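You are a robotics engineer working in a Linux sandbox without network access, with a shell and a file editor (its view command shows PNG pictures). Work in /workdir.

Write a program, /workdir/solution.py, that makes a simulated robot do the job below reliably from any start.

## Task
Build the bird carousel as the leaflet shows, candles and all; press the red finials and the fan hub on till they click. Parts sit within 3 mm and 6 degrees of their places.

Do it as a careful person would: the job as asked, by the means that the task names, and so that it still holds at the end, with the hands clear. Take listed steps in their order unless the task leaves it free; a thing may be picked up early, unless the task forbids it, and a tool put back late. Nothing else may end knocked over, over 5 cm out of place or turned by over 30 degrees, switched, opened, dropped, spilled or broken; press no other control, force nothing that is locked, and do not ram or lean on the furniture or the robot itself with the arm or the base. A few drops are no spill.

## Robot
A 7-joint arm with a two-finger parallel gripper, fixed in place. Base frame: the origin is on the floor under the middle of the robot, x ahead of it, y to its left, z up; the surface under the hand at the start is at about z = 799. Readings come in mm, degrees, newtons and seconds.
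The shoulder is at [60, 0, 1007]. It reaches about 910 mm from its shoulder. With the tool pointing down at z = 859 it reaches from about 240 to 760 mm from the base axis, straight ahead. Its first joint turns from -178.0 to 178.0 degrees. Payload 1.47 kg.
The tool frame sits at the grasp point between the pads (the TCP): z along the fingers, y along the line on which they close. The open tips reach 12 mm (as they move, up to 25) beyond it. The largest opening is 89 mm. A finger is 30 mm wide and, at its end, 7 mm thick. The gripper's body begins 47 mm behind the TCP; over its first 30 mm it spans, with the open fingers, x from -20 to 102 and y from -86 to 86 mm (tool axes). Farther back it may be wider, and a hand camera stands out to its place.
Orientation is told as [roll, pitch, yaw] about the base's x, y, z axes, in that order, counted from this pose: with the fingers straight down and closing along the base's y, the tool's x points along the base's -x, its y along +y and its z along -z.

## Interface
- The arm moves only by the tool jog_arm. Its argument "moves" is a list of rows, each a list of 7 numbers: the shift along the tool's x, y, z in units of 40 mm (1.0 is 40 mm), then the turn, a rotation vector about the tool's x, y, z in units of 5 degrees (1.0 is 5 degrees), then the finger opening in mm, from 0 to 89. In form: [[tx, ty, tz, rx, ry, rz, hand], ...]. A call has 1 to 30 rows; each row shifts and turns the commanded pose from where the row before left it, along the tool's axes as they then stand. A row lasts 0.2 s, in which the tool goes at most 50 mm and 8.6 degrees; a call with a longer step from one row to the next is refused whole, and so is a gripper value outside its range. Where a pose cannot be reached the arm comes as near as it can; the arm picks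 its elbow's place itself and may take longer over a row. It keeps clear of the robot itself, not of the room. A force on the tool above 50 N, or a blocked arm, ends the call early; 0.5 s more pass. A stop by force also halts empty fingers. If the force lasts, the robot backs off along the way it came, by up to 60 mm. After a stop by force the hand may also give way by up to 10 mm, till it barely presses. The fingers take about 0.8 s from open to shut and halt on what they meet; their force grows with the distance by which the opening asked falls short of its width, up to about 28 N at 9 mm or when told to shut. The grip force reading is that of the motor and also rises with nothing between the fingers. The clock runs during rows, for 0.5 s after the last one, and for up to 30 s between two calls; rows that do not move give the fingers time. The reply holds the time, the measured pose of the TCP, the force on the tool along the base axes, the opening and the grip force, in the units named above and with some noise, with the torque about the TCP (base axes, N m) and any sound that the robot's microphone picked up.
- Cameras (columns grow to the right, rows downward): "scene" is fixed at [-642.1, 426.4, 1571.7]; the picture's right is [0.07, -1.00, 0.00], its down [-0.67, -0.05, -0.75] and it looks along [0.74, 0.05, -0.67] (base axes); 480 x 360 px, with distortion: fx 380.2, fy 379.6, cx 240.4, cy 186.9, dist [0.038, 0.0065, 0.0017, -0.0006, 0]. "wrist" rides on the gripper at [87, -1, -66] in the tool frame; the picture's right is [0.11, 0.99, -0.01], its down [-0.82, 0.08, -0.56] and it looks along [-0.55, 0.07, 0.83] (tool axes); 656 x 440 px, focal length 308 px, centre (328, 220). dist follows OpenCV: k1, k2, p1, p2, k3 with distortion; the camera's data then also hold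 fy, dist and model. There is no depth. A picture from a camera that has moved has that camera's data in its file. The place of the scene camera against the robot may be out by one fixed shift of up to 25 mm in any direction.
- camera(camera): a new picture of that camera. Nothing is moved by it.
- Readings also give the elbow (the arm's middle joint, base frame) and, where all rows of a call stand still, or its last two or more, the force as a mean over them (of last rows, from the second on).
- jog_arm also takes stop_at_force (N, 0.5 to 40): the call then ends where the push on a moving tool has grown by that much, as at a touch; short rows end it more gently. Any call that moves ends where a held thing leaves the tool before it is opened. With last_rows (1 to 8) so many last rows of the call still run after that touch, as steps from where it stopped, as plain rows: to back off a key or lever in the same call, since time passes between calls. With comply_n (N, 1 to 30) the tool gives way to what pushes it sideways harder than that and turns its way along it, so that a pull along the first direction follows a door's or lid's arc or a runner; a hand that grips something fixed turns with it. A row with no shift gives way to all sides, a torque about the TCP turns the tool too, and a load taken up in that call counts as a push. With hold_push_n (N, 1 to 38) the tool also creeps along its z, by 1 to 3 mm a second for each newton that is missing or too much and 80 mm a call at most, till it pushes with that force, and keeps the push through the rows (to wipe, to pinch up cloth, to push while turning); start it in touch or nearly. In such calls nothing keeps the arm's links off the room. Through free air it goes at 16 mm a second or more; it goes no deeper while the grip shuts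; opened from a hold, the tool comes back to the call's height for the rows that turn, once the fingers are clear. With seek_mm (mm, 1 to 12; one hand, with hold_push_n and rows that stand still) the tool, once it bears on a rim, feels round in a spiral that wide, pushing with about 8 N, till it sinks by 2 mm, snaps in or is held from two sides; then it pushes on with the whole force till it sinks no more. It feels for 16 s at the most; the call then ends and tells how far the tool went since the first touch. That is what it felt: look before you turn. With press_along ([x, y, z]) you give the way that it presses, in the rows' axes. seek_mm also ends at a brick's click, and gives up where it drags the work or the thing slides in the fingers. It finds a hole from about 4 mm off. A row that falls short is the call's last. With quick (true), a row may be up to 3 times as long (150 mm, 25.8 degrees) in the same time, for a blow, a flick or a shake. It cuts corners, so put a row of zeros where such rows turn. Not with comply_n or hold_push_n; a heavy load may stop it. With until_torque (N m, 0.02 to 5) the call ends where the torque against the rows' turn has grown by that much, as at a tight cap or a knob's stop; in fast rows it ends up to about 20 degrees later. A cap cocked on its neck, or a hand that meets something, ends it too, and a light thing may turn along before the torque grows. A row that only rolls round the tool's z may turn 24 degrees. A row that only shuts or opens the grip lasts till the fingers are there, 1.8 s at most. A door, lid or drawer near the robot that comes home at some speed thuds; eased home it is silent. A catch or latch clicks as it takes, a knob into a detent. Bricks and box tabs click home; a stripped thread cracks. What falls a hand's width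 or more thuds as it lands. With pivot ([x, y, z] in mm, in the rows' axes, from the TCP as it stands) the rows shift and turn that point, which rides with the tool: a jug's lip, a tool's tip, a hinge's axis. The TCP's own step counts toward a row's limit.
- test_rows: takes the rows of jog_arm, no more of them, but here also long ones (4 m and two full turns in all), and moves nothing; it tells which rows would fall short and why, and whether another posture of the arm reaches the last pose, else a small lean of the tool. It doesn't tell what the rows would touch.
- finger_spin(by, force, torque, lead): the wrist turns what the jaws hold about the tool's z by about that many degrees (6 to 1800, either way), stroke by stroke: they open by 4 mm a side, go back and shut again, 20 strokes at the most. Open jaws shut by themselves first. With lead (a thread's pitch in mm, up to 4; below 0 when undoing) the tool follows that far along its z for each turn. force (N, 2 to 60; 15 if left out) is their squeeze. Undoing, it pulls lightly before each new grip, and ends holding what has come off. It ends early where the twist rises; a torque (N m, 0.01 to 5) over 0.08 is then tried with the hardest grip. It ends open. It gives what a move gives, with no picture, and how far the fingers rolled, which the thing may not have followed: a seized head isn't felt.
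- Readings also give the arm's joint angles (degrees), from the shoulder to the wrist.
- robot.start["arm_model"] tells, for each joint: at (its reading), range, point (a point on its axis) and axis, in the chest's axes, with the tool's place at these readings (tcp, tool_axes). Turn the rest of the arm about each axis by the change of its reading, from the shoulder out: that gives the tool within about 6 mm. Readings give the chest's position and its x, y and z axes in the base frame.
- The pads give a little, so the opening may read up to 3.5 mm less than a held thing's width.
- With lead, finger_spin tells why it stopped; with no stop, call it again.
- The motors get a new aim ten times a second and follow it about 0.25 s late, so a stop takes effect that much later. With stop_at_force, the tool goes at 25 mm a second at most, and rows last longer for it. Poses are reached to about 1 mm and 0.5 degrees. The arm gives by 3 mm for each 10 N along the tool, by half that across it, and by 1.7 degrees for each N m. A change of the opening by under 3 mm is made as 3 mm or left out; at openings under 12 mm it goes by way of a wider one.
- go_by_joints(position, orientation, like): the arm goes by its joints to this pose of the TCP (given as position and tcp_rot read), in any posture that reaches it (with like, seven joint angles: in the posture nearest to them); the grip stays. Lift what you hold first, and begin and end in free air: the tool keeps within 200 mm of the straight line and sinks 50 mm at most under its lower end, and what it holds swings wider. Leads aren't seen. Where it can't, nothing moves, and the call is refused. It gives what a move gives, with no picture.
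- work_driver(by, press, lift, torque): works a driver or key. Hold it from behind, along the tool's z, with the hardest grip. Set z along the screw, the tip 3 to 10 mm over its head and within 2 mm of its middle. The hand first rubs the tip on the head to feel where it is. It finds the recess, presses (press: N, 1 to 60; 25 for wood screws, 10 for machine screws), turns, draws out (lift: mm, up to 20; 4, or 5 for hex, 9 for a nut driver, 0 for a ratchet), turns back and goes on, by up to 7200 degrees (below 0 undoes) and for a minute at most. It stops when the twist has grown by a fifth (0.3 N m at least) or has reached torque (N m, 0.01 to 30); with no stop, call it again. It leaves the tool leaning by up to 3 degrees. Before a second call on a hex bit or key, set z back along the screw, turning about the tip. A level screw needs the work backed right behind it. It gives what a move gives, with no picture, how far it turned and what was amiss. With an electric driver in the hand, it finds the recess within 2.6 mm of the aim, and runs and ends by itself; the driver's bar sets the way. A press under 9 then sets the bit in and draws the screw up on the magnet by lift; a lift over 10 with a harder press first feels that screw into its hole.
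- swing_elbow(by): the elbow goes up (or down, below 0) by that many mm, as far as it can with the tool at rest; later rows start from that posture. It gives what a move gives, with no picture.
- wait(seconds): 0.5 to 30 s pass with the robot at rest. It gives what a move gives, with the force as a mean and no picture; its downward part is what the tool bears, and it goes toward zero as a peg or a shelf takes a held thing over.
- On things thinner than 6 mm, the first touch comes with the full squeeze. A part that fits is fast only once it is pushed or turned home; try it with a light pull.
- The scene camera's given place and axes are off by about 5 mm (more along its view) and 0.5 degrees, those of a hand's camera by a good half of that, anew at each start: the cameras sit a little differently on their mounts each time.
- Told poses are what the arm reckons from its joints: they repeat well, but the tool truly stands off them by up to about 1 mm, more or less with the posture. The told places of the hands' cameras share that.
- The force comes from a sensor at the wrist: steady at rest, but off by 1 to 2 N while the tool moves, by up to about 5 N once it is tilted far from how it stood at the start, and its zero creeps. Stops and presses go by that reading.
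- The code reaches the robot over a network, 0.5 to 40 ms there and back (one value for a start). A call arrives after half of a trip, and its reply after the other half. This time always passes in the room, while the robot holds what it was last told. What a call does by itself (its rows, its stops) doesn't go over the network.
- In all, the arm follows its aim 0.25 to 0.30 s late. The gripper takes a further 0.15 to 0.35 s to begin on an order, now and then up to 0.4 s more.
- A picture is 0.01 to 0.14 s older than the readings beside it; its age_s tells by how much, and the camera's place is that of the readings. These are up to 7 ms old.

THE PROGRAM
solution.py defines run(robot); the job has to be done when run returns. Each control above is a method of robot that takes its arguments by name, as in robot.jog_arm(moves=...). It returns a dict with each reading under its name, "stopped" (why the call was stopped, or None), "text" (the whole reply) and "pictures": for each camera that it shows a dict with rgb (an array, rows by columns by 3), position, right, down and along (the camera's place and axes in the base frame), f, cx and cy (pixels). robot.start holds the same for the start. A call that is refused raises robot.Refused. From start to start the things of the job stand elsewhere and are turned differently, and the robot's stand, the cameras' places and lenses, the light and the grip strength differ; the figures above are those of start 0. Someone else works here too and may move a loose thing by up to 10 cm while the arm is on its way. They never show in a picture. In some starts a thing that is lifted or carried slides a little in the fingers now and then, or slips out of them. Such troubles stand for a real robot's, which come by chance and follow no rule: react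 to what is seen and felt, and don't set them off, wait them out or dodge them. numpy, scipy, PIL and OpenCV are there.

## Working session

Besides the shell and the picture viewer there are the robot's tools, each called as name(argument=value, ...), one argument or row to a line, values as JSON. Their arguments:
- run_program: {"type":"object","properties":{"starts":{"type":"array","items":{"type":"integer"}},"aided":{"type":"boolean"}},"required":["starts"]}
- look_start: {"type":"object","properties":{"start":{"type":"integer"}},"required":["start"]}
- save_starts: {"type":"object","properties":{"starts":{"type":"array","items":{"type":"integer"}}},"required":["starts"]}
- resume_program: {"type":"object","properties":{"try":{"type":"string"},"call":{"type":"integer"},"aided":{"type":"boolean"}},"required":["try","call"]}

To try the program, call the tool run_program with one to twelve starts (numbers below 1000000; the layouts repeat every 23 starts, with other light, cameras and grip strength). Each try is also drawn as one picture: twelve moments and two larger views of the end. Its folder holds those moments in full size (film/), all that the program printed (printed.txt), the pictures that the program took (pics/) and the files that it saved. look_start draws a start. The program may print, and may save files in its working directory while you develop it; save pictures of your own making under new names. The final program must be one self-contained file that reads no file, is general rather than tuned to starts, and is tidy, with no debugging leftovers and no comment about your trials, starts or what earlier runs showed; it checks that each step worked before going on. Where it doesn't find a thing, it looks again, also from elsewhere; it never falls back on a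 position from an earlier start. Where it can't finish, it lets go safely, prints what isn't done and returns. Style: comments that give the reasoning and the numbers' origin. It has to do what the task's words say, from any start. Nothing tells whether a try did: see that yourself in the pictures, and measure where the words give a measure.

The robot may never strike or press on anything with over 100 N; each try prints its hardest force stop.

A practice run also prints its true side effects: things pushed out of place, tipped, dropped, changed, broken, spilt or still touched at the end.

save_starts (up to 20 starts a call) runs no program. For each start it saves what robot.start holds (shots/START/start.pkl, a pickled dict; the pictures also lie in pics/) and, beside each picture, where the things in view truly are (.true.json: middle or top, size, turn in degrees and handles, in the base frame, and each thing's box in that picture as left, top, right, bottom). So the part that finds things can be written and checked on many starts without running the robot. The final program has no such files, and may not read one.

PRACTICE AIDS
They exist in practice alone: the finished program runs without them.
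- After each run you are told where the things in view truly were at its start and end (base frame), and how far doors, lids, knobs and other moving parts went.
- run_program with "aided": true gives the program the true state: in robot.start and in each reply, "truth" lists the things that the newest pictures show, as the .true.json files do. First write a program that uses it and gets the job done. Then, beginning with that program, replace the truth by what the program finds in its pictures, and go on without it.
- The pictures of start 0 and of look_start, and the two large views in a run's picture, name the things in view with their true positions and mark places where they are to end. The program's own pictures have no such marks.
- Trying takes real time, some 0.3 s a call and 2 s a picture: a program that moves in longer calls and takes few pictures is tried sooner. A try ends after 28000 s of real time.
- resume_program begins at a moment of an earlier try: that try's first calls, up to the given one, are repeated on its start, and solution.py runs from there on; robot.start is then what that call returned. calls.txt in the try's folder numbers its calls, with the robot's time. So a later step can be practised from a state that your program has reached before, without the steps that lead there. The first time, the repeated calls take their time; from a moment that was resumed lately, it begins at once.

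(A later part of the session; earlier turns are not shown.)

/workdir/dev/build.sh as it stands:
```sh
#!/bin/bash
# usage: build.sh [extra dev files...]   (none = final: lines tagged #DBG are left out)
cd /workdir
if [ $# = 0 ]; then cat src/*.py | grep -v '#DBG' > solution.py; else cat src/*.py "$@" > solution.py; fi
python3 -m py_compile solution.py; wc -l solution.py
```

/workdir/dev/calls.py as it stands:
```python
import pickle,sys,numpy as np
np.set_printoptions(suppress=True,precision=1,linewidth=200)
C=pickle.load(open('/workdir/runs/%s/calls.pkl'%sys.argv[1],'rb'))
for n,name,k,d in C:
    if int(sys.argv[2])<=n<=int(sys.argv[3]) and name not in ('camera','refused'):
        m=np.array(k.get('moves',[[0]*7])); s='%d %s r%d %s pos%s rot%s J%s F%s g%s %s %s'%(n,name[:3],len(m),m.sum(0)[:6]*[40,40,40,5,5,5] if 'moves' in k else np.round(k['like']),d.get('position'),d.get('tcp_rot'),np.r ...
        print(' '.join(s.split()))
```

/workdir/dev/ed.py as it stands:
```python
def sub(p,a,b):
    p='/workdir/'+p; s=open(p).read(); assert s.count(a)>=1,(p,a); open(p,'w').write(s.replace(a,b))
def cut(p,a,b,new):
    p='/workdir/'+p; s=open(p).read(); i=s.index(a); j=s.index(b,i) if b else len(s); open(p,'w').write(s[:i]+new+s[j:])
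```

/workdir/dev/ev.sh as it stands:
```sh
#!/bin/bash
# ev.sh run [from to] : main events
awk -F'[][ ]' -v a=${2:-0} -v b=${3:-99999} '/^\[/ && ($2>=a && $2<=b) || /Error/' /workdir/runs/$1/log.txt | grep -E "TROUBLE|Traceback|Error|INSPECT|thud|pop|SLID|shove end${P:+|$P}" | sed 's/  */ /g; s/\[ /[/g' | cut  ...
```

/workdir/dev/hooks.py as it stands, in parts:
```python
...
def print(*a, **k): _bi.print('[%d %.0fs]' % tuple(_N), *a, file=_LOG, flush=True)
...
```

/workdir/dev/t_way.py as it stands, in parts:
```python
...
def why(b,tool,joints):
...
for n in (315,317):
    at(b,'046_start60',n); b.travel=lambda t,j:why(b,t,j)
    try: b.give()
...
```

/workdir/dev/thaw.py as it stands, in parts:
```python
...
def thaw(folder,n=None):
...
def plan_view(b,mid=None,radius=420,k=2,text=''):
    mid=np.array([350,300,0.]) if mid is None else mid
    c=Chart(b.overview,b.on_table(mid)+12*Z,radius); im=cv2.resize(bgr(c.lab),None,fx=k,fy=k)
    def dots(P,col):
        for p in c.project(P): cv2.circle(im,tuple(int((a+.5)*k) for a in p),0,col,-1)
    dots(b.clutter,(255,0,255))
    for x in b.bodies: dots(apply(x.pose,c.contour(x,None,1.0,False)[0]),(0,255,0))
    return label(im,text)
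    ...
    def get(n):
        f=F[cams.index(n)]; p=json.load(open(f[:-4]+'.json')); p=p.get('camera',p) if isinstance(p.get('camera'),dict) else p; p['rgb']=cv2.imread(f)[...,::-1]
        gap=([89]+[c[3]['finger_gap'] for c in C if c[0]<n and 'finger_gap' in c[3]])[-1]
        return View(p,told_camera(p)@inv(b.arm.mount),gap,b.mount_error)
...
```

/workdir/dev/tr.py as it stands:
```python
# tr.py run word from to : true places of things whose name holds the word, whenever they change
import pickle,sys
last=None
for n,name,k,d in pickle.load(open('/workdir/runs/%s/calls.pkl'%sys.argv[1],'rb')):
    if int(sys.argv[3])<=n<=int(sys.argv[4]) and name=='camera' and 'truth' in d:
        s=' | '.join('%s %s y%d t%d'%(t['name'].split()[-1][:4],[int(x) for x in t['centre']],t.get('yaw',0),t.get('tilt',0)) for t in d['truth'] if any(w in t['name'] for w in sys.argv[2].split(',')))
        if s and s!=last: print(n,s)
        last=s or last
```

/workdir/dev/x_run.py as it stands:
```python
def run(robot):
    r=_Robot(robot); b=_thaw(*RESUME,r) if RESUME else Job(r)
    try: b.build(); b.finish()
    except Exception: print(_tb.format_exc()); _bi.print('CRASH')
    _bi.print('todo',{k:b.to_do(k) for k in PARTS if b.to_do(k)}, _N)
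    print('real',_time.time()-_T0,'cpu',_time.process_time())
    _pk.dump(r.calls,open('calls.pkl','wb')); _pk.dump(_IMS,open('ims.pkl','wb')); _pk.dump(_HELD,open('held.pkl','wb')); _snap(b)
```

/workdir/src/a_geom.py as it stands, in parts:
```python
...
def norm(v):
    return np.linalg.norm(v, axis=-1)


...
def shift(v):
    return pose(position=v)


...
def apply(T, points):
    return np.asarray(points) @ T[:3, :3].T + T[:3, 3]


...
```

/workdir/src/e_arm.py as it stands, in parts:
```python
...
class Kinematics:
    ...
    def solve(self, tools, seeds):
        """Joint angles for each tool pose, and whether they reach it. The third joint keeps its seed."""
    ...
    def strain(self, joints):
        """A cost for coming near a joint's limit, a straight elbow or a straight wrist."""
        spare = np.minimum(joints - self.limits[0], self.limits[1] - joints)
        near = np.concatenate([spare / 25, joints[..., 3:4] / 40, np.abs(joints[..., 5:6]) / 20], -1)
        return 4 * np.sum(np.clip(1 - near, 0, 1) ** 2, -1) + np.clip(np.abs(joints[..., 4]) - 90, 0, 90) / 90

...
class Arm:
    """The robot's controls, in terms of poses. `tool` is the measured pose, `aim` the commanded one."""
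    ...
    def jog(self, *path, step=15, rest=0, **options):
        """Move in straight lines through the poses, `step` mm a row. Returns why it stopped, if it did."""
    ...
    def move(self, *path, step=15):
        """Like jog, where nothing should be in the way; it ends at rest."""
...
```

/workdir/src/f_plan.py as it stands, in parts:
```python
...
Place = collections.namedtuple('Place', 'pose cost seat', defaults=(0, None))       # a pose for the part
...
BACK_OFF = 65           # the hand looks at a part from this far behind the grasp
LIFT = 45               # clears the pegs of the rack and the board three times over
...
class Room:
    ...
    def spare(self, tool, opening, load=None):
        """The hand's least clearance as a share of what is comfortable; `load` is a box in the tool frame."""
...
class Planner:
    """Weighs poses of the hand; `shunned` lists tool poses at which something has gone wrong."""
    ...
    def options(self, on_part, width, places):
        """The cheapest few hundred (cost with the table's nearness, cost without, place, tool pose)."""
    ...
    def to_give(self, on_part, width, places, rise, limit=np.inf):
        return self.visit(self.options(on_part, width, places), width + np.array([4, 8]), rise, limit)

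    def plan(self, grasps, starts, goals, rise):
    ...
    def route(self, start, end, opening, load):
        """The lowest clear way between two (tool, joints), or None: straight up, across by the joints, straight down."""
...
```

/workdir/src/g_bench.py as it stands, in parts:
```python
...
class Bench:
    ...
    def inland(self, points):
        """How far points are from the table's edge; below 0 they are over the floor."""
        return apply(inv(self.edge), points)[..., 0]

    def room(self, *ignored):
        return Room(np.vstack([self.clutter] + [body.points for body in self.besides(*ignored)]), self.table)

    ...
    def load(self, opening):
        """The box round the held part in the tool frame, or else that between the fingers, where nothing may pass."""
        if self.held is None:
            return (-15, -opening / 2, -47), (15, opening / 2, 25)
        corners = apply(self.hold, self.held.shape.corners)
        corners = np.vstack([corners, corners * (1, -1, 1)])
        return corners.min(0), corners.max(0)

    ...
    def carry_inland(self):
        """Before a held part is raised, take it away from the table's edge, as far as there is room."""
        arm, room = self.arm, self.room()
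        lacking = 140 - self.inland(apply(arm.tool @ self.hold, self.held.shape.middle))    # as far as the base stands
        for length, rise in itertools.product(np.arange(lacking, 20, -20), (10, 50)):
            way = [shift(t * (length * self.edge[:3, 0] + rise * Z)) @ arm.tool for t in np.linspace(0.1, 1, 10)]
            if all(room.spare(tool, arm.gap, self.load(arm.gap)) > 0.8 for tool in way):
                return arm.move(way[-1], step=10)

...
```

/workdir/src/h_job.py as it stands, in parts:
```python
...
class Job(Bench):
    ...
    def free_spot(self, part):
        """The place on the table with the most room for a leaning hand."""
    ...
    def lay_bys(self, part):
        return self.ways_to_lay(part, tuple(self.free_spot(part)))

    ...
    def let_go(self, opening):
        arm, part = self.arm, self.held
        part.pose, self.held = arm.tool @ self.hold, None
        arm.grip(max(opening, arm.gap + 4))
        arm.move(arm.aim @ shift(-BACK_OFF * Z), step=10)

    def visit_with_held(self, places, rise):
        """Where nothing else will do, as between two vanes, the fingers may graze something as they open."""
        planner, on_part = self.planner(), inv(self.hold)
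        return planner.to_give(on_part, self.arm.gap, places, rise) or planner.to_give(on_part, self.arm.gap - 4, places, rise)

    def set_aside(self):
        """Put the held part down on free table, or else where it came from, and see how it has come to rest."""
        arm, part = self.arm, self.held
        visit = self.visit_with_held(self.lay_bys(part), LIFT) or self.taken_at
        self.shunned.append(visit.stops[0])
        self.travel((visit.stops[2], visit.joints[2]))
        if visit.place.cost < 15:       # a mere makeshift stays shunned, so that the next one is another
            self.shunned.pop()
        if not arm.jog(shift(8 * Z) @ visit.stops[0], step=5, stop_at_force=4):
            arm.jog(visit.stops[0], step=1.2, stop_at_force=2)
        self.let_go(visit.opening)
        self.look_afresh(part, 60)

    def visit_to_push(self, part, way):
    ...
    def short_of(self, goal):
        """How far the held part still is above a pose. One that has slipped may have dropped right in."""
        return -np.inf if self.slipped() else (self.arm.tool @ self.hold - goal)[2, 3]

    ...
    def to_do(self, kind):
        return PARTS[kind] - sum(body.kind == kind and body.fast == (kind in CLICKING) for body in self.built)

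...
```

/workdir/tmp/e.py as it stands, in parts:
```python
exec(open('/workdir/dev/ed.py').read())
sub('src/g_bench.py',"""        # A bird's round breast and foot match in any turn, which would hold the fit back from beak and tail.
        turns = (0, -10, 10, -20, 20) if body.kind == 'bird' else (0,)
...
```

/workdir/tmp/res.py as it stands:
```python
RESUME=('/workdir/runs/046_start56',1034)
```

```bash
cd /workdir && sed 's/  */ /g; s/\[ /[/g' runs/047_start56/log.txt | awk -F'[][ ]' '$2>=1078 && $2<=1200' | grep -vE "refit (base|turn|hub|cand|pil|bir|bri|fin)|seated [^v]|push" | cut -c1-150 | sed -n 12,60p; python dev/tr.py 047_start56 vane 1090 1200 | sed 's/vane //g' | cut -c1-200 | head -12
```

```text
[1079 1650s] seated vane [0.42 -0.88 1.18] [0.29 3.34 -1.15]
[1079 1650s] INSPECT ['vane']
[1084 1658s] refit vane m 0.12 d [-1.15 -0.41 -1.73] r [3.57 -1.88 -1.15] -> [363.94 331.7 974.69] z[-0.12 -0.1 0.99] yaw -77.9
[1084 1658s] refit vane m 0.11 d [-2.34 -1.48 -4.62] r [-1.67 0.11 2.44] -> [360.58 330.04 968.9 ] z[-0.09 -0.01 1. ] yaw -74.4
[1088 1663s] refit vane m 0.20 d [-1.96 -0.59 -0.69] r [2.15 -0.9 -2.38] -> [364.2 331.69 974.8 ] z[-0.1 -0.08 0.99] yaw -78.8
[1088 1663s] refit vane m 0.20 d [-2.93 -1.12 -1.62] r [0.66 1.04 0.97] -> [361.18 330.69 973.23] z[-0.07 -0.06 1. ] yaw -75.5
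[1092 1670s] refit vane m 0.20 d [-2.27 -0.61 -0.93] r [2.03 -0.6 -3.17] -> [364.48 331.75 974.53] z[-0.1 -0.07 0.99] yaw -79.6
[1092 1670s] refit vane m 0.21 d [-2.41 -0.71 -0.89] r [1.68 -0.62 -2.18] -> [363.75 331.54 974.34] z[-0.1 -0.07 0.99] yaw -78.6
[1096 1675s] refit vane m 0.20 d [-2.96 -0.59 -0.7 ] r [1.17 2.75 -3.67] -> [364.03 331.81 974.65] z[-0.04 -0.06 1. ] yaw -80.4
[1096 1675s] refit vane m 0.22 d [-3.65 -0.85 -1.11] r [0.99 3.69 -4.11] -> [363.6 331.59 974.23] z[-0.03 -0.06 1. ] yaw -80.9
[1096 1675s] TROUBLE a vane did not stay in its place
[1096 1675s] Looking again: a vane did not stay in its place.
[1096 1675s] SNAP
[1126 1705s] search vane r600 12.5s ['0.46 [329. 273. 825.] t25', '0.23 [328. 269. 832.] t32', '0.23 [397. 338. 839.] t85']
[1126 1705s] SNAP
[1137 1737s] search vane r30 1.4s ['0.66 [329. 275. 824.] t27']
[1137 1737s] PLAN none 0.1s
[1137 1737s] PLAN 1.0s ASIDE grasp [0. 4.86 -27.73] z[0. -0.26 0.97] yaw -90.0 w 5.4 costs 0.0 3.0 3.0 lean 38 38 open 18 [37. -21. 0. 167. 77. 28. -1
[1137 1737s] PLAN 2.1s ASIDE grasp [0. 4.86 -27.73] z[0. -0.26 0.97] yaw 90.0 w 5.4 costs 0.0 2.7 38.3 lean 38 35 open 18 [37. -21. 0. 167. 77. 28. 25
[1144 1776s] refit vane m 0.75 d [0.46 0.15 0.3 ] r [0.17 -0.85 0.32] -> [299.24 255.1 818.94] z[0.2 0.42 -0.89] yaw 28.1
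[1144 1776s] match vane m 0.76 d [-0.11 0.2 0.06] r [0.05 -0.08 -0.01] -> [299.14 255.33 818.95] z[0.2 0.42 -0.88] yaw 28.1
[1144 1776s] reach spare 0.81
[1146 1781s] took vane gap 5.7 width 5.4 off [-0.76 -0.48 0.6 ]
[1148 1783s] held vane m 0.75 gap 5.7 foot [-0.47 -0.2 -0.12] r [0.19 -0.04 -0.02] 
[1148 1783s] SNAP
[1171 1822s] search vane r60 1.8s ['0.85 [660. -2. 815.] t129']
[1171 1822s] SNAP
[1183 1835s] search vane r30 1.6s ['0.81 [660. -2. 815.] t129']
[1183 1835s] PLAN none 0.1s
[1183 1835s] PLAN 0.1s ASIDE grasp [0. 11.76 -26.78] z[0. -0.87 0.5 ] yaw -90.0 w 5.4 costs 1.2 0.3 0.3 lean 9 9 open 18 [-2. 40. 0. 80. -5. 68. 151.]
[1183 1835s] PLAN 2.3s ASIDE grasp [16.13 18.51 -8.56] z[0.5 -0.68 0.53] yaw -155.5 w 15.0 costs 5.8 3.2 23.3 lean 30 68 open 18 [-10. 55. 0. 57. 22. 
[1189 1872s] refit vane m 0.73 d [0.52 -0.57 -0.01] r [-0.44 0.48 -0.09] -> [675.92 -34.5 816.58] z[0.67 0.37 -0.64] yaw 118.7
[1189 1872s] match vane m 0.76 d [-0.11 0.09 -0.18] r [0.07 -0.05 0.09] -> [675.86 -34.39 816.37] z[0.67 0.37 -0.64] yaw 118.8
[1189 1872s] reach spare 0.44
[1191 1877s] took vane gap 15.6 width 15.0 off [-0.27 0.03 0.67]
[1193 1879s] held vane m 0.75 gap 15.6 foot [0.19 -0.07 -0.02] r [-0.21 -0.36 -0.01] 
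[1194 1881s] TEXT jog_arm out of reach, approached as far as the arm can: row 5 (row 5: the arm is stretched; short by 10.0 mm and 0.0 degrees)
[1195 1882s] TEXT jog_arm out of reach, approached as far as the arm can: row 1 (row 1: the arm is stretched; short by 9.0 mm and 0.0 degrees)
[1195 1882s] TROUBLE the arm fell short of a pose
[1195 1882s] Looking again: the arm fell short of a pose.
[1195 1882s] SNAP
1092 [398, 384, 975] y44 t3 | [328, 272, 831] y27 t152 | [349, 398, 975] y104 t3 | [325, 313, 975] y-136 t3 | [312, 363, 975] y164 t3 | [410, 335, 975] y-16 t3
1148 [398, 384, 975] y44 t3 | [329, 272, 876] y27 t152 | [349, 398, 975] y104 t3 | [325, 313, 975] y-136 t3 | [312, 363, 975] y164 t3 | [410, 335, 975] y-16 t3
1163 [398, 384, 975] y44 t3 | [661, -2, 816] y119 t130 | [349, 398, 975] y104 t3 | [325, 313, 975] y-136 t3 | [312, 363, 975] y164 t3 | [410, 335, 975] y-16 t3
1193 [398, 384, 975] y44 t3 | [661, -2, 860] y119 t130 | [349, 398, 975] y104 t3 | [325, 313, 975] y-136 t3 | [312, 363, 975] y164 t3 | [410, 335, 975] y-16 t3
```

```bash
cd /workdir && python dev/tr.py 047_start56 vane 1034 1092 | sed 's/vane //g' | cut -c1-200 | head -14; sed 's/  */ /g; s/\[ /[/g' runs/047_start56/log.txt | awk -F'[][ ]' '$2<=1084' | grep -E "TEXT|refit vane" | cut -c1-150|tail -12;  python dev/calls.py 047_start56 1056 1085 | cut -c1-150; dev/ev.sh 047_start56 1195 | head -20
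```

```text
1038 [398, 384, 975] y44 t3 | [328, 272, 831] y28 t152 | [215, 626, 826] y123 t0 | [325, 313, 975] y-136 t3 | [312, 363, 975] y164 t3 | [410, 335, 975] y-16 t3
1044 [398, 384, 975] y44 t3 | [328, 272, 831] y28 t152 | [216, 626, 870] y123 t3 | [325, 313, 975] y-136 t3 | [312, 363, 975] y164 t3 | [410, 335, 975] y-16 t3
1049 [398, 384, 975] y44 t3 | [328, 272, 831] y28 t152 | [419, 407, 1048] y103 t2 | [325, 313, 975] y-136 t3 | [312, 363, 975] y164 t3 | [410, 335, 975] y-16 t3
1051 [398, 384, 975] y44 t3 | [328, 272, 831] y28 t152 | [350, 398, 1023] y103 t2 | [325, 313, 975] y-136 t3 | [312, 363, 975] y164 t3 | [410, 335, 975] y-16 t3
1058 [398, 384, 975] y44 t3 | [328, 272, 831] y27 t152 | [349, 398, 975] y104 t3 | [325, 313, 975] y-136 t3 | [312, 363, 975] y164 t3 | [410, 335, 975] y-16 t3
[1040 1600s] refit vane m 0.72 d [-0.03 0.22 -0.2 ] r [0.88 -2.15 0.67] -> [234.69 595.64 823.3 ] z[0. 0.01 1. ] yaw 122.7
[1063 1634s] refit vane m 0.73 d [0.68 0.92 -1.49] r [-3.44 0.59 -0.75] -> [357.73 363.43 974.12] z[0.01 0.07 1. ] yaw 103.9
[1079 1650s] refit vane m 0.74 d [0.56 -0.58 0.04] r [0.95 0.65 -1.25] -> [372.46 358.88 974.75] z[0.04 0.04 1. ] yaw 44.1
[1079 1650s] refit vane m 0.83 d [-0.65 0.86 -0.18] r [-0.29 -0.27 -1.16] -> [350.46 336.74 974.79] z[-0.03 -0.05 1. ] yaw -135.8
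[1079 1650s] refit vane m 0.14 d [0.68 0.53 -2.48] r [1.01 1.28 0.6 ] -> [365.6 332.43 972.55] z[-0.07 -0.06 1. ] yaw -74.4
[1079 1650s] refit vane m 0.13 d [1.05 0.7 -3. ] r [1.57 -1.85 -2.17] -> [367.67 333.02 971.9 ] z[-0.12 -0.06 0.99] yaw -77.1
[1079 1650s] refit vane m 0.77 d [-0.29 -1.02 0.46] r [0.79 -0.28 -1.08] -> [376.63 343.54 974.72] z[0.05 -0.01 1. ] yaw -15.8
[1079 1650s] refit vane m 0.77 d [0.5 0.95 0.31] r [0.36 -0.63 -1.01] -> [346.59 352.25 974.75] z[-0.05 0.02 1. ] yaw 164.3
[1079 1650s] refit vane m 0.72 d [0.74 -0.06 0.59] r [0.14 -1.17 -0.36] -> [358.03 363.04 975.09] z[-0.01 0.06 1. ] yaw 104.3
[1084 1658s] refit vane m 0.12 d [-1.15 -0.41 -1.73] r [3.57 -1.88 -1.15] -> [363.94 331.7 974.69] z[-0.12 -0.1 0.99] yaw -77.9
[1084 1658s] refit vane m 0.11 d [-2.34 -1.48 -4.62] r [-1.67 0.11 2.44] -> [360.58 330.04 968.9 ] z[-0.09 -0.01 1. ] yaw -74.4
1056 jog r3 [-0. 0. 0. 0. 0. 0.] pos[354.6, 377.0, 1006.5] rot[-1.3, -14.6, 104.5] J[ 44. -6. 3. 120. 14. 58. 116.] F[-1.0, 0.0, 0.3] g17.7
1057 jog r8 [ -0. -0. -65. 0. 0. 0.] pos[358.2, 359.8, 1069.7] rot[-1.3, -14.6, 104.5] J[ 43. -10. 2. 113. 13. 68. 116.] F[-0.8, -0.2, 0.6] g17.7
1059 go_ r1 [ 66. 4. 0. 93. -20. 86. 98.] pos[330.3, 412.7, 1099.4] rot[0.3, 20.0, 150.1] J[ 52. 4. 15. 92. -21. 87. 99.] F[-0.6, 0.2, -0.1] g17.7
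1060 jog r1 [-0. 0. -0. 0. 0. 0.] pos[330.5, 412.7, 1099.4] rot[0.2, 20.1, 149.9] J[ 52. 4. 15. 92. -21. 87. 99.] F[-0.5, -0.4, 0.2] g17.7
1061 jog r2 [ 0.2 0.1 -0.1 0.2 -0.1 -0.1] pos[330.6, 412.4, 1099.3] rot[-0.2, 19.8, 150.3] J[ 52. 3. 15. 93. -21. 86. 98.] F[-0.4, -0.5, 0.2] g17.7
1062 jog r3 [ 0. 0. 0. 0. -0. 0.] pos[330.5, 412.4, 1099.8] rot[-0.2, 19.8, 150.3] J[ 52. 3. 15. 93. -21. 86. 98.] F[-0.1, -0.6, 0.2] g88.5
1064 go_ r1 [ 65. -4. 0. 101. -25. 85. 98.] pos[339.5, 365.3, 1105.8] rot[0.1, 25.0, 150.3] J[ 51. -4. 14. 102. -24. 85. 97.] F[-0.3, -0.8, 0.5] g88.5
1065 jog r1 [ 0. 0. 0. 0. -0. 0.] pos[339.5, 365.7, 1106.1] rot[0.1, 25.0, 150.3] J[ 51. -4. 14. 102. -24. 85. 97.] F[-0.2, -0.6, 0.3] g88.5
1066 jog r2 [-0.3 0.2 -0.5 -0. -0. 0.3] pos[338.4, 365.8, 1107.1] rot[0.1, 25.0, 149.8] J[ 51. -4. 14. 101. -24. 85. 98.] F[-0.2, -0.8, 0.4] g88.5
1068 go_ r1 [ 35. -16. 0. 115. 9. 77. 114.] pos[380.2, 263.6, 1088.6] rot[0.2, -10.0, 99.0] J[ 37. -16. -2. 115. 9. 77. 114.] F[-0.7, -0.2, 0.5] g88.5
1069 jog r1 [ 0. 0. -0. -0. 0. 0.] pos[379.4, 263.3, 1088.4] rot[0.2, -9.9, 99.1] J[ 37. -16. -2. 115. 9. 77. 114.] F[-0.6, -0.4, 0.3] g88.5
1070 jog r2 [ 0. -0.3 -0.1 0.2 -0.1 0.1] pos[380.4, 263.4, 1088.5] rot[-0.3, -9.9, 99.2] J[ 37. -16. -2. 115. 8. 76. 114.] F[-0.4, -0.2, 0.4] g88.5
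1072 go_ r1 [ 45. 25. 0. 63. 3. 102. 16.] pos[434.4, 392.9, 1089.0] rot[0.1, -10.1, -151.1] J[ 44. 25. 2. 62. 2. 102. 17.] F[-0.1, 0.2, 0.5] g88.5
1073 jog r1 [ 0. 0. 0. 0. -0. 0.] pos[434.3, 392.7, 1089.1] rot[0.1, -10.1, -151.2] J[ 44. 25. 2. 62. 2. 102. 17.] F[-0.3, 0.1, 0.6] g88.5
1074 jog r2 [ 0.6 0. 0.5 0.1 0.1 -0.2] pos[435.2, 392.8, 1088.1] rot[-0.4, -9.9, -150.6] J[ 44. 25. 2. 63. 2. 102. 16.] F[-0.1, 0.1, 0.5] g88.5
1076 go_ r1 [ 76. 7. 0. 95. -22. 90. -61.] pos[262.5, 428.0, 1060.4] rot[0.1, -25.2, -40.9] J[ 72. 7. 4. 95. -23. 91. -60.] F[-0.4, -0.6, 0.1] g88.5
1077 jog r1 [-0. 0. -0. -0. 0. 0.] pos[262.6, 427.9, 1060.4] rot[0.1, -25.1, -41.1] J[ 72. 7. 4. 95. -23. 91. -60.] F[-0.2, -0.6, 0.1] g88.5
1078 jog r2 [ 0.1 -0.1 -0. 0.1 0.1 -0.1] pos[262.6, 427.9, 1060.4] rot[0.1, -25.1, -41.1] J[ 72. 7. 4. 95. -23. 91. -60.] F[-0.2, -0.6, 0.1] g88.5
1081 go_ r1 [ 40. -28. 0. 128. 8. 61. -23.] pos[359.6, 278.4, 1099.2] rot[-0.2, 20.0, -120.2] J[ 40. -28. -1. 128. 8. 62. -23.] F[-0.8, -0.4, 0.1] g88
1082 jog r1 [ 0. 0. 0. -0. 0. -0.] pos[359.5, 278.7, 1099.3] rot[0.0, 20.0, -119.9] J[ 40. -28. -1. 128. 8. 62. -23.] F[-0.6, -0.4, 0.3] g88.5
1083 jog r2 [ 0.1 -0.6 0. -0. -0. 0.1] pos[358.6, 279.4, 1099.3] rot[0.0, 20.0, -119.9] J[ 40. -28. -0. 128. 8. 62. -23.] F[-0.6, -0.2, 0.5] g88.5
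1085 go_ r1 [ 28. 12. 0. 79. 14. 102. 46.] pos[447.1, 279.4, 1099.0] rot[-0.2, -20.1, 163.4] J[ 30. 12. -2. 79. 15. 102. 46.] F[-0.7, 0.3, 0.4] g88.5
[1195 1882s] TROUBLE the arm fell short of a pose
[1206 1901s] TEXT jog_arm heard: thud, thud
[1231 1947s] TROUBLE a vane is not where it was
[1292 2102s] TROUBLE a vane was not found
[1352 2264s] TROUBLE a vane was not found
[1409 2420s] TROUBLE a vane was not found
[1491 2577s] TROUBLE a vane was not found
[1544 2699s] TROUBLE a vane was not found
[1610 2870s] TROUBLE a vane was not found
[1676 2969s] TROUBLE a vane is not where it was
[1729 3108s] TROUBLE a vane is not where it was
```

```bash
cd /workdir; python dev/calls.py 047_start56 1191 1210 | cut -c1-175; sed 's/  */ /g; s/\[ /[/g' runs/047_start56/log.txt | awk -F'[][ ]' '$2>=1195 && $2<=1231' | cut -c1-200; cat > dev/t_x.py <<'E'
exec(open('/workdir/dev/thaw.py').read())
b=thaw('047_start56',1195); print(b.edge[:3,0],b.edge[:3,3],b.inland(np.array([660,-2,800.])),b.free_spot(b.held),b.inland(b.free_spot(b.held)))
cv2.imwrite('tmp/m.png',plan_view(b,np.array([450,200,0.]),450,1.4))
E
python dev/t_x.py
```

```text
1191 jog r3 [-0. 0. -0. 0. 0. 0.] pos[672.5, -17.3, 835.8] rot[2.4, -29.5, 117.7] J[-9. 55. -2. 56. 23. 90. 47.] F[-0.2, 0.2, 1.0] g15.6
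1192 jog r7 [-22.4 1.5 -39. 0. 0. 0. ] pos[672.8, -17.1, 880.2] rot[2.5, -29.6, 117.7] J[-9. 54. -2. 52. 23. 96. 49.] F[-0.6, 0.3, 0.6] g15.6
1194 jog r6 [-16.3 -43.3 -2.7 -0.4 0.3 -0.1] pos[697.4, 9.1, 886.9] rot[2.5, -29.5, 117.9] J[ -8. 71. 0. 19. 23. 108. 57.] F[-0.2, 0.5, 0.6] g15.6
1195 jog r2 [-2.7 -9. -2.6 0.1 -0.1 0.2] pos[698.0, 10.2, 888.0] rot[2.6, -29.5, 117.6] J[ -8. 70. 1. 22. 22. 107. 57.] F[-0.6, 0.5, 0.8] g15.6
1196 jog r3 [-34.9 17.4 -45.3 -0. -0. 0. ] pos[680.5, 10.2, 945.5] rot[2.7, -29.5, 117.6] J[ -9. 58. 1. 34. 22. 107. 57.] F[-0.6, 0.3, 0.8] g15.6
1197 go_ r1 [-13. 42. 0. 67. 60. 87. -24.] pos[720.5, 61.0, 1004.6] rot[-61.5, 2.9, 176.0] J[-14. 43. 1. 67. 60. 87. -24.] F[-0.9, 0.2, 0.7] g15.6
1198 jog r1 [ 0. 0. 0. -0. -0. 0.] pos[720.3, 60.8, 1004.3] rot[-61.4, 2.8, 176.0] J[-14. 43. 1. 67. 60. 87. -24.] F[-0.9, 0.2, 0.8] g15.6
1199 go_ r1 [ -18. 14. 0. 123. 97. 57. -109.] pos[642.7, -16.0, 945.0] rot[-51.5, 57.9, 168.1] J[ -18. 14. -0. 123. 97. 57. -109.] F[-0.6, -0.3, 0.6] g15.6
1200 jog r1 [-0. 0. 0. 0. 0. -0.] pos[643.1, -16.0, 945.1] rot[-51.6, 57.9, 168.1] J[ -18. 14. -0. 123. 97. 57. -109.] F[-0.6, -0.4, 0.6] g15.6
1201 jog r6 [-37.5 18.5 14.5 -0. -0.1 0. ] pos[643.1, -16.3, 900.6] rot[-51.7, 57.9, 168.1] J[ -18. 20. -0. 123. 100. 58. -115.] F[-0.7, -0.1, 0.8] g15.6
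1202 jog r8 [-31.3 15.4 12.3 0. 0. -0. ] pos[642.5, -16.7, 863.7] rot[-51.7, 57.9, 168.1] J[ -18. 25. -0. 122. 102. 59. -120.] F[-0.7, -0.3, 0.8] g15.6
1203 jog r7 [-6.8 3.3 2.7 0. 0. -0. ] pos[642.3, -16.3, 856.1] rot[-51.7, 57.9, 168.0] J[ -18. 26. -0. 122. 103. 60. -121.] F[-0.8, -0.4, 0.7] g15.6
1204 jog r3 [ 0. 0. 0. 0. 0. -0.] pos[642.3, -16.3, 856.1] rot[-51.7, 57.9, 168.1] J[ -18. 26. -0. 122. 103. 60. -121.] F[-0.8, -0.5, 0.7] g23.7
1205 jog r8 [ 0. 0. -65. 0. 0. -0.] pos[598.7, -58.9, 877.7] rot[-51.7, 57.8, 168.0] J[ -23. 20. -4. 128. 96. 64. -119.] F[-0.9, -0.1, 0.6] g23.7
1206 jog r2 [ 23.3 -11.8 -9.5 0.1 0.1 0.1] pos[598.0, -59.2, 905.8] rot[-51.6, 57.9, 168.1] J[ -23. 16. -4. 128. 94. 64. -115.] F[-1.0, -0.3, 0.5] g23.7 thud, thud
1207 go_ r1 [-10. -6. 0. 137. 44. 30. -75.] pos[555.5, -43.0, 940.5] rot[-0.1, 33.1, -149.9] J[-11. -6. 1. 137. 45. 30. -76.] F[-0.4, -0.4, 0.2] g23.7
1208 jog r1 [-0. -0. 0. 0. -0. 0.] pos[555.5, -43.4, 940.3] rot[-0.2, 33.2, -150.0] J[-11. -6. 1. 137. 45. 30. -76.] F[-0.4, -0.5, 0.2] g23.7
1209 jog r2 [ 0.2 -0. -0.2 -0.2 -0.2 0. ] pos[555.4, -43.1, 940.3] rot[0.4, 33.0, -149.7] J[-11. -6. 1. 137. 44. 30. -75.] F[-0.3, -0.2, 0.3] g23.7
1210 jog r3 [-0. -0. 0. 0. -0. -0.] pos[555.4, -43.1, 940.3] rot[0.4, 33.0, -149.7] J[-11. -6. 1. 137. 44. 30. -75.] F[-0.3, -0.3, 0.4] g88.8
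[1195 1882s] TEXT jog_arm out of reach, approached as far as the arm can: row 1 (row 1: the arm is stretched; short by 9.0 mm and 0.0 degrees)
[1195 1882s] TROUBLE the arm fell short of a pose
[1195 1882s] Looking again: the arm fell short of a pose.
[1195 1882s] SNAP
[1206 1901s] TEXT jog_arm heard: thud, thud
[1219 1913s] search vane r60 0.8s []
[1219 1913s] search vane r60 0.7s []
[1219 1913s] search vane r60 0.7s []
[1219 1913s] search vane r60 0.7s []
[1219 1913s] search vane r60 0.7s []
[1219 1913s] search vane r60 0.7s []
[1219 1913s] search vane r60 0.7s []
[1219 1913s] search vane r60 0.7s []
[1219 1913s] search vane r60 0.4s []
[1219 1913s] search vane r60 0.7s []
[1219 1913s] search vane r60 0.7s []
[1219 1913s] search vane r60 0.7s []
[1219 1913s] search vane r60 0.7s []
[1219 1913s] search vane r60 0.7s []
[1219 1913s] search vane r60 0.8s []
[1219 1913s] search vane r60 0.8s []
[1219 1913s] search vane r60 0.4s []
[1219 1913s] search vane r60 0.8s []
[1219 1913s] search vane r60 0.8s []
[1219 1913s] search vane r60 0.8s []
[1219 1913s] search vane r60 0.8s []
[1219 1913s] search vane r60 0.8s []
[1219 1913s] search vane r60 0.8s []
[1219 1913s] search vane r60 0.8s []
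[1219 1913s] search vane r60 0.4s []
[1219 1913s] search vane r60 1.0s ['0.12 [606. 20. 981.] t10']
[1219 1913s] search vane r60 0.9s ['0.19 [650. -46. 993.] t57']
[1219 1913s] search vane r60 0.9s ['0.09 [662. -58. 993.] t72']
[1219 1913s] search vane r60 0.9s ['0.16 [654. -39. 991.] t70']
[1219 1913s] search vane r60 0.9s ['0.07 [651. -44. 998.] t95']
[1219 1913s] search vane r60 0.9s ['0.29 [613. 24. 990.] t123']
[1219 1913s] search vane r60 0.9s ['0.40 [613. 22. 991.] t139']
[1219 1913s] search vane r60 0.6s ['0.07 [611. 26. 983.] t164']
[1231 1947s] search vane r40 0.7s []
[1231 1947s] search vane r40 0.6s []
[1231 1947s] search vane r40 0.6s []
[1231 1947s] search vane r40 0.6s []
[1231 1947s] search vane r40 0.6s []
[1231 1947s] search vane r40 0.6s []
[1231 1947s] search vane r40 0.6s []
[1231 1947s] search vane r40 0.6s []
[1231 1947s] search vane r40 0.3s []
[1231 1947s] search vane r40 0.6s []
[1231 1947s] search vane r40 0.6s []
[1231 1947s] search vane r40 0.6s []
[1231 1947s] search vane r40 0.6s []
[1231 1947s] search vane r40 0.6s []
[1231 1947s] search vane r40 0.6s []
[1231 1947s] search vane r40 0.6s []
[1231 1947s] search vane r40 0.3s []
[1231 1947s] search vane r40 0.6s []
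[1231 1947s] search vane r40 0.7s []
[1231 1947s] search vane r40 0.6s []
[1231 1947s] search vane r40 0.7s []
[1231 1947s] search vane r40 0.6s []
[1231 1947s] search vane r40 0.6s []
[1231 1947s] search vane r40 0.6s []
[1231 1947s] search vane r40 0.3s []
[1231 1947s] search vane r40 1.0s ['0.07 [646. 8. 991.] t16']
[1231 1947s] search vane r40 0.9s ['0.15 [615. 28. 991.] t53']
[1231 1947s] search vane r40 0.9s ['0.10 [590. -7. 992.] t81']
[1231 1947s] search vane r40 0.9s ['0.10 [647. 0. 1014.] t81']
[1231 1947s] search vane r40 0.9s ['0.10 [590. 50. 995.] t105']
[1231 1947s] search vane r40 0.9s ['0.10 [592. -6. 990.] t127']
[1231 1947s] search vane r40 0.9s ['0.10 [573. 17. 992.] t146']
[1231 1947s] search vane r40 0.6s ['0.08 [588. 48. 985.] t163']
[1231 1947s] TROUBLE a vane is not where it was
[1231 1947s] Looking again: a vane is not where it was.
[1231 1947s] SNAP
[0.71 0.7  0.  ] [270.31 257.77 805.21] 95.37819464733627 [659.9   -0.12 805.21] 96.62328302429108
```

View /workdir/tmp/m.png

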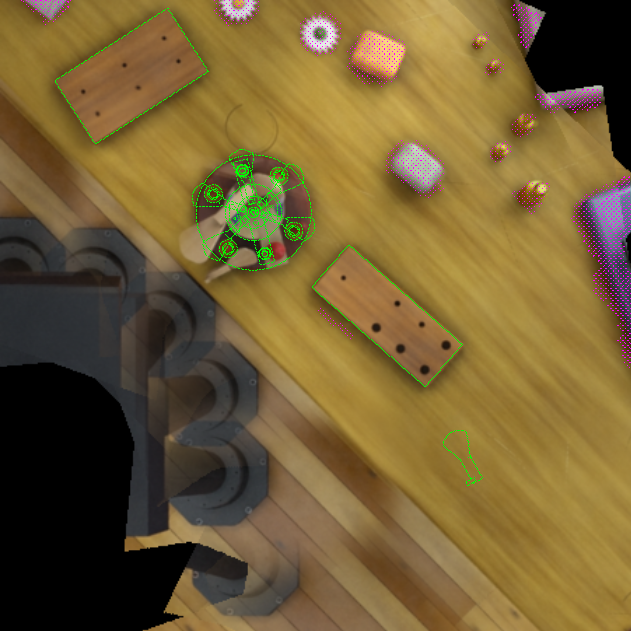

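```bash
cd /workdir && cat dev/asides.py; python - <<'E'
import pickle,glob,re,numpy as np
from scipy.spatial.transform import Rotation
n=0
for f in sorted(glob.glob('/workdir/runs/0[34]*_start*/calls.pkl')):
    r=f.split('/')[-2]
    if r[:3]<'036': continue
    C=[c for c in pickle.load(open(f,'rb')) if 'position' in c[3]]
    L=open(f.replace('calls.pkl','log.txt')).read()
    for m in re.finditer(r'\[(\d+) \d+s\] search (\w+) r60 \S+ \[(?:\'([\d.]+) \[(.*?)\])?',L):
        k=int(m[1]); rel=[b for a,b in zip(C,C[1:]) if k-24<b[0]<k and 3<b[3]['finger_gap']-a[3]['finger_gap']<12 and a[3]['finger_force']>15]
        if not rel or (r,k)==n: continue
        n=(r,k); d=rel[-1][3]; R=Rotation.from_euler('xyz',d['tcp_rot'],degrees=True).as_matrix()@np.diag([-1,1,-1]); tip=np.array(d['position'])+18*R[:,2]
        if m[3] and float(m[3])>.4:
            o=np.array(m[4].split(),float)-tip; back=-(o[:2]@R[:2,2])/max(np.linalg.norm(R[:2,2]),.3)
        else: back=999
        print(m[2][0],'L%d R%d b%d'%(np.degrees(np.arccos(-R[2,2])),abs(np.degrees(np.arcsin(R[2,1]))),back),end=' | ')
E
```

```text
import re,glob,sys
for f in sorted(glob.glob('/workdir/runs/*/log.txt')):
    if int(f.split('/')[-2][:3])<int(sys.argv[1]): continue
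    t0=plan=took=None
    for l in open(f):
        m=re.search(r"search vane r(30|60).* t(\d+)'",l)
        if 'PLAN' in l and 'none' not in l: plan=l
        if 'took vane' in l: took=plan
        if m and m[1]=='30': t0=m[2]
        if m and m[1]=='60' and took:
            if 'ASIDE' in took: print(f.split('/')[-2],l.split()[0],t0,'->',m[2],' '.join(re.search(r'grasp(.*) open',took)[1].split()))
            took=None
b L2 R1 b0 | b L1 R0 b0 | b L3 R1 b0 | b L24 R8 b-8 | f L0 R0 b0 | v L24 R15 b-4 | v L60 R48 b-10 | v L56 R55 b-15 | v L60 R48 b-27 | v L59 R48 b-21 | v L19 R2 b-12 | v L21 R9 b-12 | b L2 R0 b0 | b L2 R0 b0 | b L2 R0 b0 | v L31 R18 b17 | v L14 R14 b-11 | b L31 R8 b0 | b L2 R0 b0 | b L2 R0 b0 | b L2 R0 b0 | b L16 R8 b0 | b L2 R0 b0 | b L2 R0 b0 | v L22 R0 b-3 | v L59 R26 b-27 | v L59 R1 b-10 | b L2 R0 b0 | b L2 R1 b0 | v L26 R8 b24 | b L3 R0 b0 | b L2 R0 b0 | v L66 R5 b-5 | b L2 R0 b0 | b L9 R9 b0 | t L69 R1 b999 | b L2 R0 b0 | b L2 R0 b0 | c L0 R0 b0 | h L1 R0 b0 | h L30 R0 b-7 | b L59 R8 b-7 | b L2 R0 b0 | b L2 R0 b0 | v L9 R0 b9 | b L47 R21 b-3 | b L29 R8 b-9 | b L28 R1 b0 | f L21 R0 b4 | b L5 R0 b3 | b L6 R3 b2 | b L58 R8 b-6 | b L14 R3 b0 | b L13 R2 b0 | b L44 R8 b3 | b L1 R0 b0 | b L1 R0 b0 | b L2 R0 b0 | b L2 R0 b0 | b L2 R0 b0 | b L2 R0 b0 | b L1 R0 b0 | b L1 R0 b0 | b L2 R0 b0 | b L2 R0 b0 | b L2 R0 b0 | b L2 R1 b0 | b L2 R0 b0 | b L2 R0 b0 | b L1 R0 b0 | b L28 R1 b2 | b L29 R1 b-9 | b L28 R0 b-6 | f L70 R0 b-14 | h L59 R0 b-4 | v L36 R6 b-8 | b L28 R1 b0 | p L0 R0 b0 | v L23 R14 b-8 | v L40 R1 b21 | b L2 R1 b0 | b L28 R1 b-5 | b L1 R0 b0 | f L64 R0 b-6 | v L8 R7 b-1 | b L2 R0 b0 | b L9 R8 b1 | b L2 R0 b0 | v L50 R4 b-7 | v L25 R2 b20 | v L22 R19 b8 | v L10 R1 b12 | b L2 R0 b0 | b L2 R1 b0 | b L1 R0 b0 | v L66 R6 b-33 | v L51 R6 b-4 | v L13 R9 b14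 | b L13 R1 b0 | b L2 R0 b0 | v L31 R0 b19 | v L19 R12 b-7 | b L2 R1 b0 | b L8 R8 b0 | b L1 R0 b0 | b L2 R0 b0 | b L2 R0 b0 | b L2 R0 b0 | b L2 R0 b0 | b L2 R0 b0 | b L2 R0 b0 | b L2 R0 b0 | b L2 R0 b0 | b L1 R0 b0 | b L2 R0 b0 | b L2 R0 b0 | b L2 R0 b0 | b L2 R1 b0 | b L2 R0 b0 | c L13 R0 b3 | v L35 R1 b-7 | v L70 R24 b999 | 
```

```bash
cd /workdir && python - <<'E'
exec(open('dev/ed.py').read())
sub('src/h_job.py','''        visit = self.visit_with_held(self.lay_bys(part), LIFT) or self.taken_at
''','''        # A part may catch on a finger as the hand draws back, so that should not be towards the table's edge.
        places, behind = self.lay_bys(part), apply(inv(self.hold), -BACK_OFF * Z)
        risks = np.maximum(3.5 - self.inland(np.array([apply(place.pose, behind) for place in places])) / 20, 0)
        visit = self.visit_with_held([Place(place.pose, place.cost + risk) for place, risk in zip(places, risks)], LIFT)
        visit = visit or self.taken_at
''')
sub('src/h_job.py','''            arm.jog(visit.stops[0], step=1.2, stop_at_force=2)
        self.let_go(visit.opening)
''','''            arm.jog(visit.stops[0], step=1.2, stop_at_force=2)
        # Where they can, the fingers open wider than a vane's blade, which might wedge between them as it topples.
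        self.let_go(max([visit.opening] + [wide for wide in (30, 36, 42) if self.room().spare(arm.tool, wide) > 0.5]))
''')
sub('src/g_bench.py','''            if all(room.spare(tool, arm.gap, self.load(arm.gap)) > 0.8 for tool in way):
                return''','''            (joints,), (reached,) = self.kinematics.solve(way[-1:], arm.joints)
            if (reached and self.kinematics.strain(joints) < 0.3
                    and all(room.spare(tool, arm.gap, self.load(arm.gap)) > 0.8 for tool in way)):
                return''')
E
cat dev/mkd.sh; cat dev/x_drop.py 2>/dev/null | head -40
```

```text
#!/bin/bash
# mkd.sh seed ndrop "kinds..." -> dev build with injected drops
cd /workdir; echo "RESUME=None; SEED=$1; NDROP=$2; KINDS='${3:-turntable bird candle pillar bridge finial hub vane}'.split()" > tmp/res.py
dev/build.sh dev/hooks.py tmp/res.py dev/x_drop.py dev/x_run.py
import random as _random
_J = {}
_swing = Arm.swing_to
def _swing2(arm, way, joints):
    b = _J.get('job')
    if b and b.held and b.held.kind in _J['kinds'] and _J['rng'].random() < 1.3 / b.to_do(b.held.kind) ** 0.7:
        _J['kinds'].remove(b.held.kind)
        k = max(1, int(len(way) * _J['rng'].random()))
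        _swing(arm, way[:k], joints[:k])
        o = arm.opening; print('INJECT', b.held.kind, (arm.tool @ b.hold)[:3, 3] - b.table * Z)
        arm.grip(arm.gap + 12); arm.grip(o)
        raise Trouble('injected drop')
    return _swing(arm, way, joints)
Arm.swing_to = _swing2
_build = Job.build
def _build2(b):
    rng = _random.Random(SEED + int(abs(b.arm.tool[0, 3] * 10 + b.arm.tool[1, 3] * 1000)))
    _J.update(job=b, rng=rng, kinds=rng.sample(KINDS, NDROP)); print('WILL DROP', _J['kinds'])
    _build(b)
Job.build = _build2
_plan0 = Job.plan
def _plan3(b, part):
    p = _plan0(b, part)
    if p and part.kind == 'vane' and rocks_over(part) and not _J.get('rocked'):
        _J['rocked'] = True; return None
    return p
Job.plan = _plan3
```

```bash
cd /workdir && python - <<'E'
exec(open('dev/ed.py').read())
sub('src/h_job.py','''        # Where they can, the fingers open wider than a vane's blade, which might wedge between them as it topples.
        self.let_go(max([visit.opening] + [wide for wide in (30, 36, 42) if self.room().spare(arm.tool, wide) > 0.5]))
''','''        self.let_go(visit.opening)
''')
sub('src/f_plan.py','''        return self.visit(self.options(on_part, width, places), width + np.array([4, 8]), rise, limit)
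''','''        # On the table the fingers open wide if they can, or a part might wedge between them as it topples.
        openings = width + np.array([4, 8] if places[0].seat else [4, 8, 16, 26])
        return self.visit(self.options(on_part, width, places), openings, rise, limit)
''')
E
cat > dev/x_high.py <<'E'
_H = {}
_lower = Job.lower
def _lower2(b, *a):
    g = _lower(b, *a)
    if b.held.kind == 'vane' and not _H and b.to_do('vane') == 1 + int(b.scale * 1e4) % 4:
        _H['skip'] = True; print('INJECT high'); b.arm.move(shift(round(5 - b.short_of(g)) * Z) @ b.arm.aim)
    return g
Job.lower = _lower2
_push = Arm.push
def _push2(arm, *a):
    if _H.get('skip'): _H['skip'] = False; return
    return _push(arm, *a)
Arm.push = _push2
E
echo RESUME=None > tmp/res.py; dev/build.sh dev/hooks.py tmp/res.py dev/x_high.py dev/x_run.py
sed -i 's/b.travel=lambda t,j:why(b,t,j)/b.travel=lambda *e:why(b,e)/' dev/t_way.py; python - <<'E'
s=open('/workdir/dev/t_way.py').read()
i=s.index('def why'); j=s.index("b=thaw(")
s=s[:i]+'''def why(b,ends):
    pl=Planner(b.kinematics,b.room(),[]); o=max(b.arm.opening,b.arm.gap); t=time.time()
    print([pl.route((b.arm.tool,b.arm.joints),e,o,b.load(o)) is not None for e in ends],time.time()-t)
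    raise StopIteration
'''+s[j:]+'''
b=thaw('047_start56',1195)
def tv(e): print(e[0][:3,3],e[0][:3,2],b.inland(apply(e[0],-65*Z)),e[1].round()); raise StopIteration
b.travel=tv
try: b.set_aside()
except StopIteration: pass
'''
open('/workdir/dev/t_way.py','w').write(s)
E
python dev/t_way.py
```

```text
2369 solution.py
[True, True, True, True] 0.7958207130432129
[True, True, True, True] 0.6679685115814209
[False] 0.6298010349273682
[659.35 -24.86 898.06] [-0.02  0.97 -0.23] 35.53466451325352 [ -25.   57.    0.   67.   64.  103. -110.]
```

```bash
cd /workdir && grep -c "INJECT high" solution.py && python -c "import ast;ast.parse(open('solution.py').read())" && ls runs | tail -2
```

```text
1
046_start69
047_start56
```

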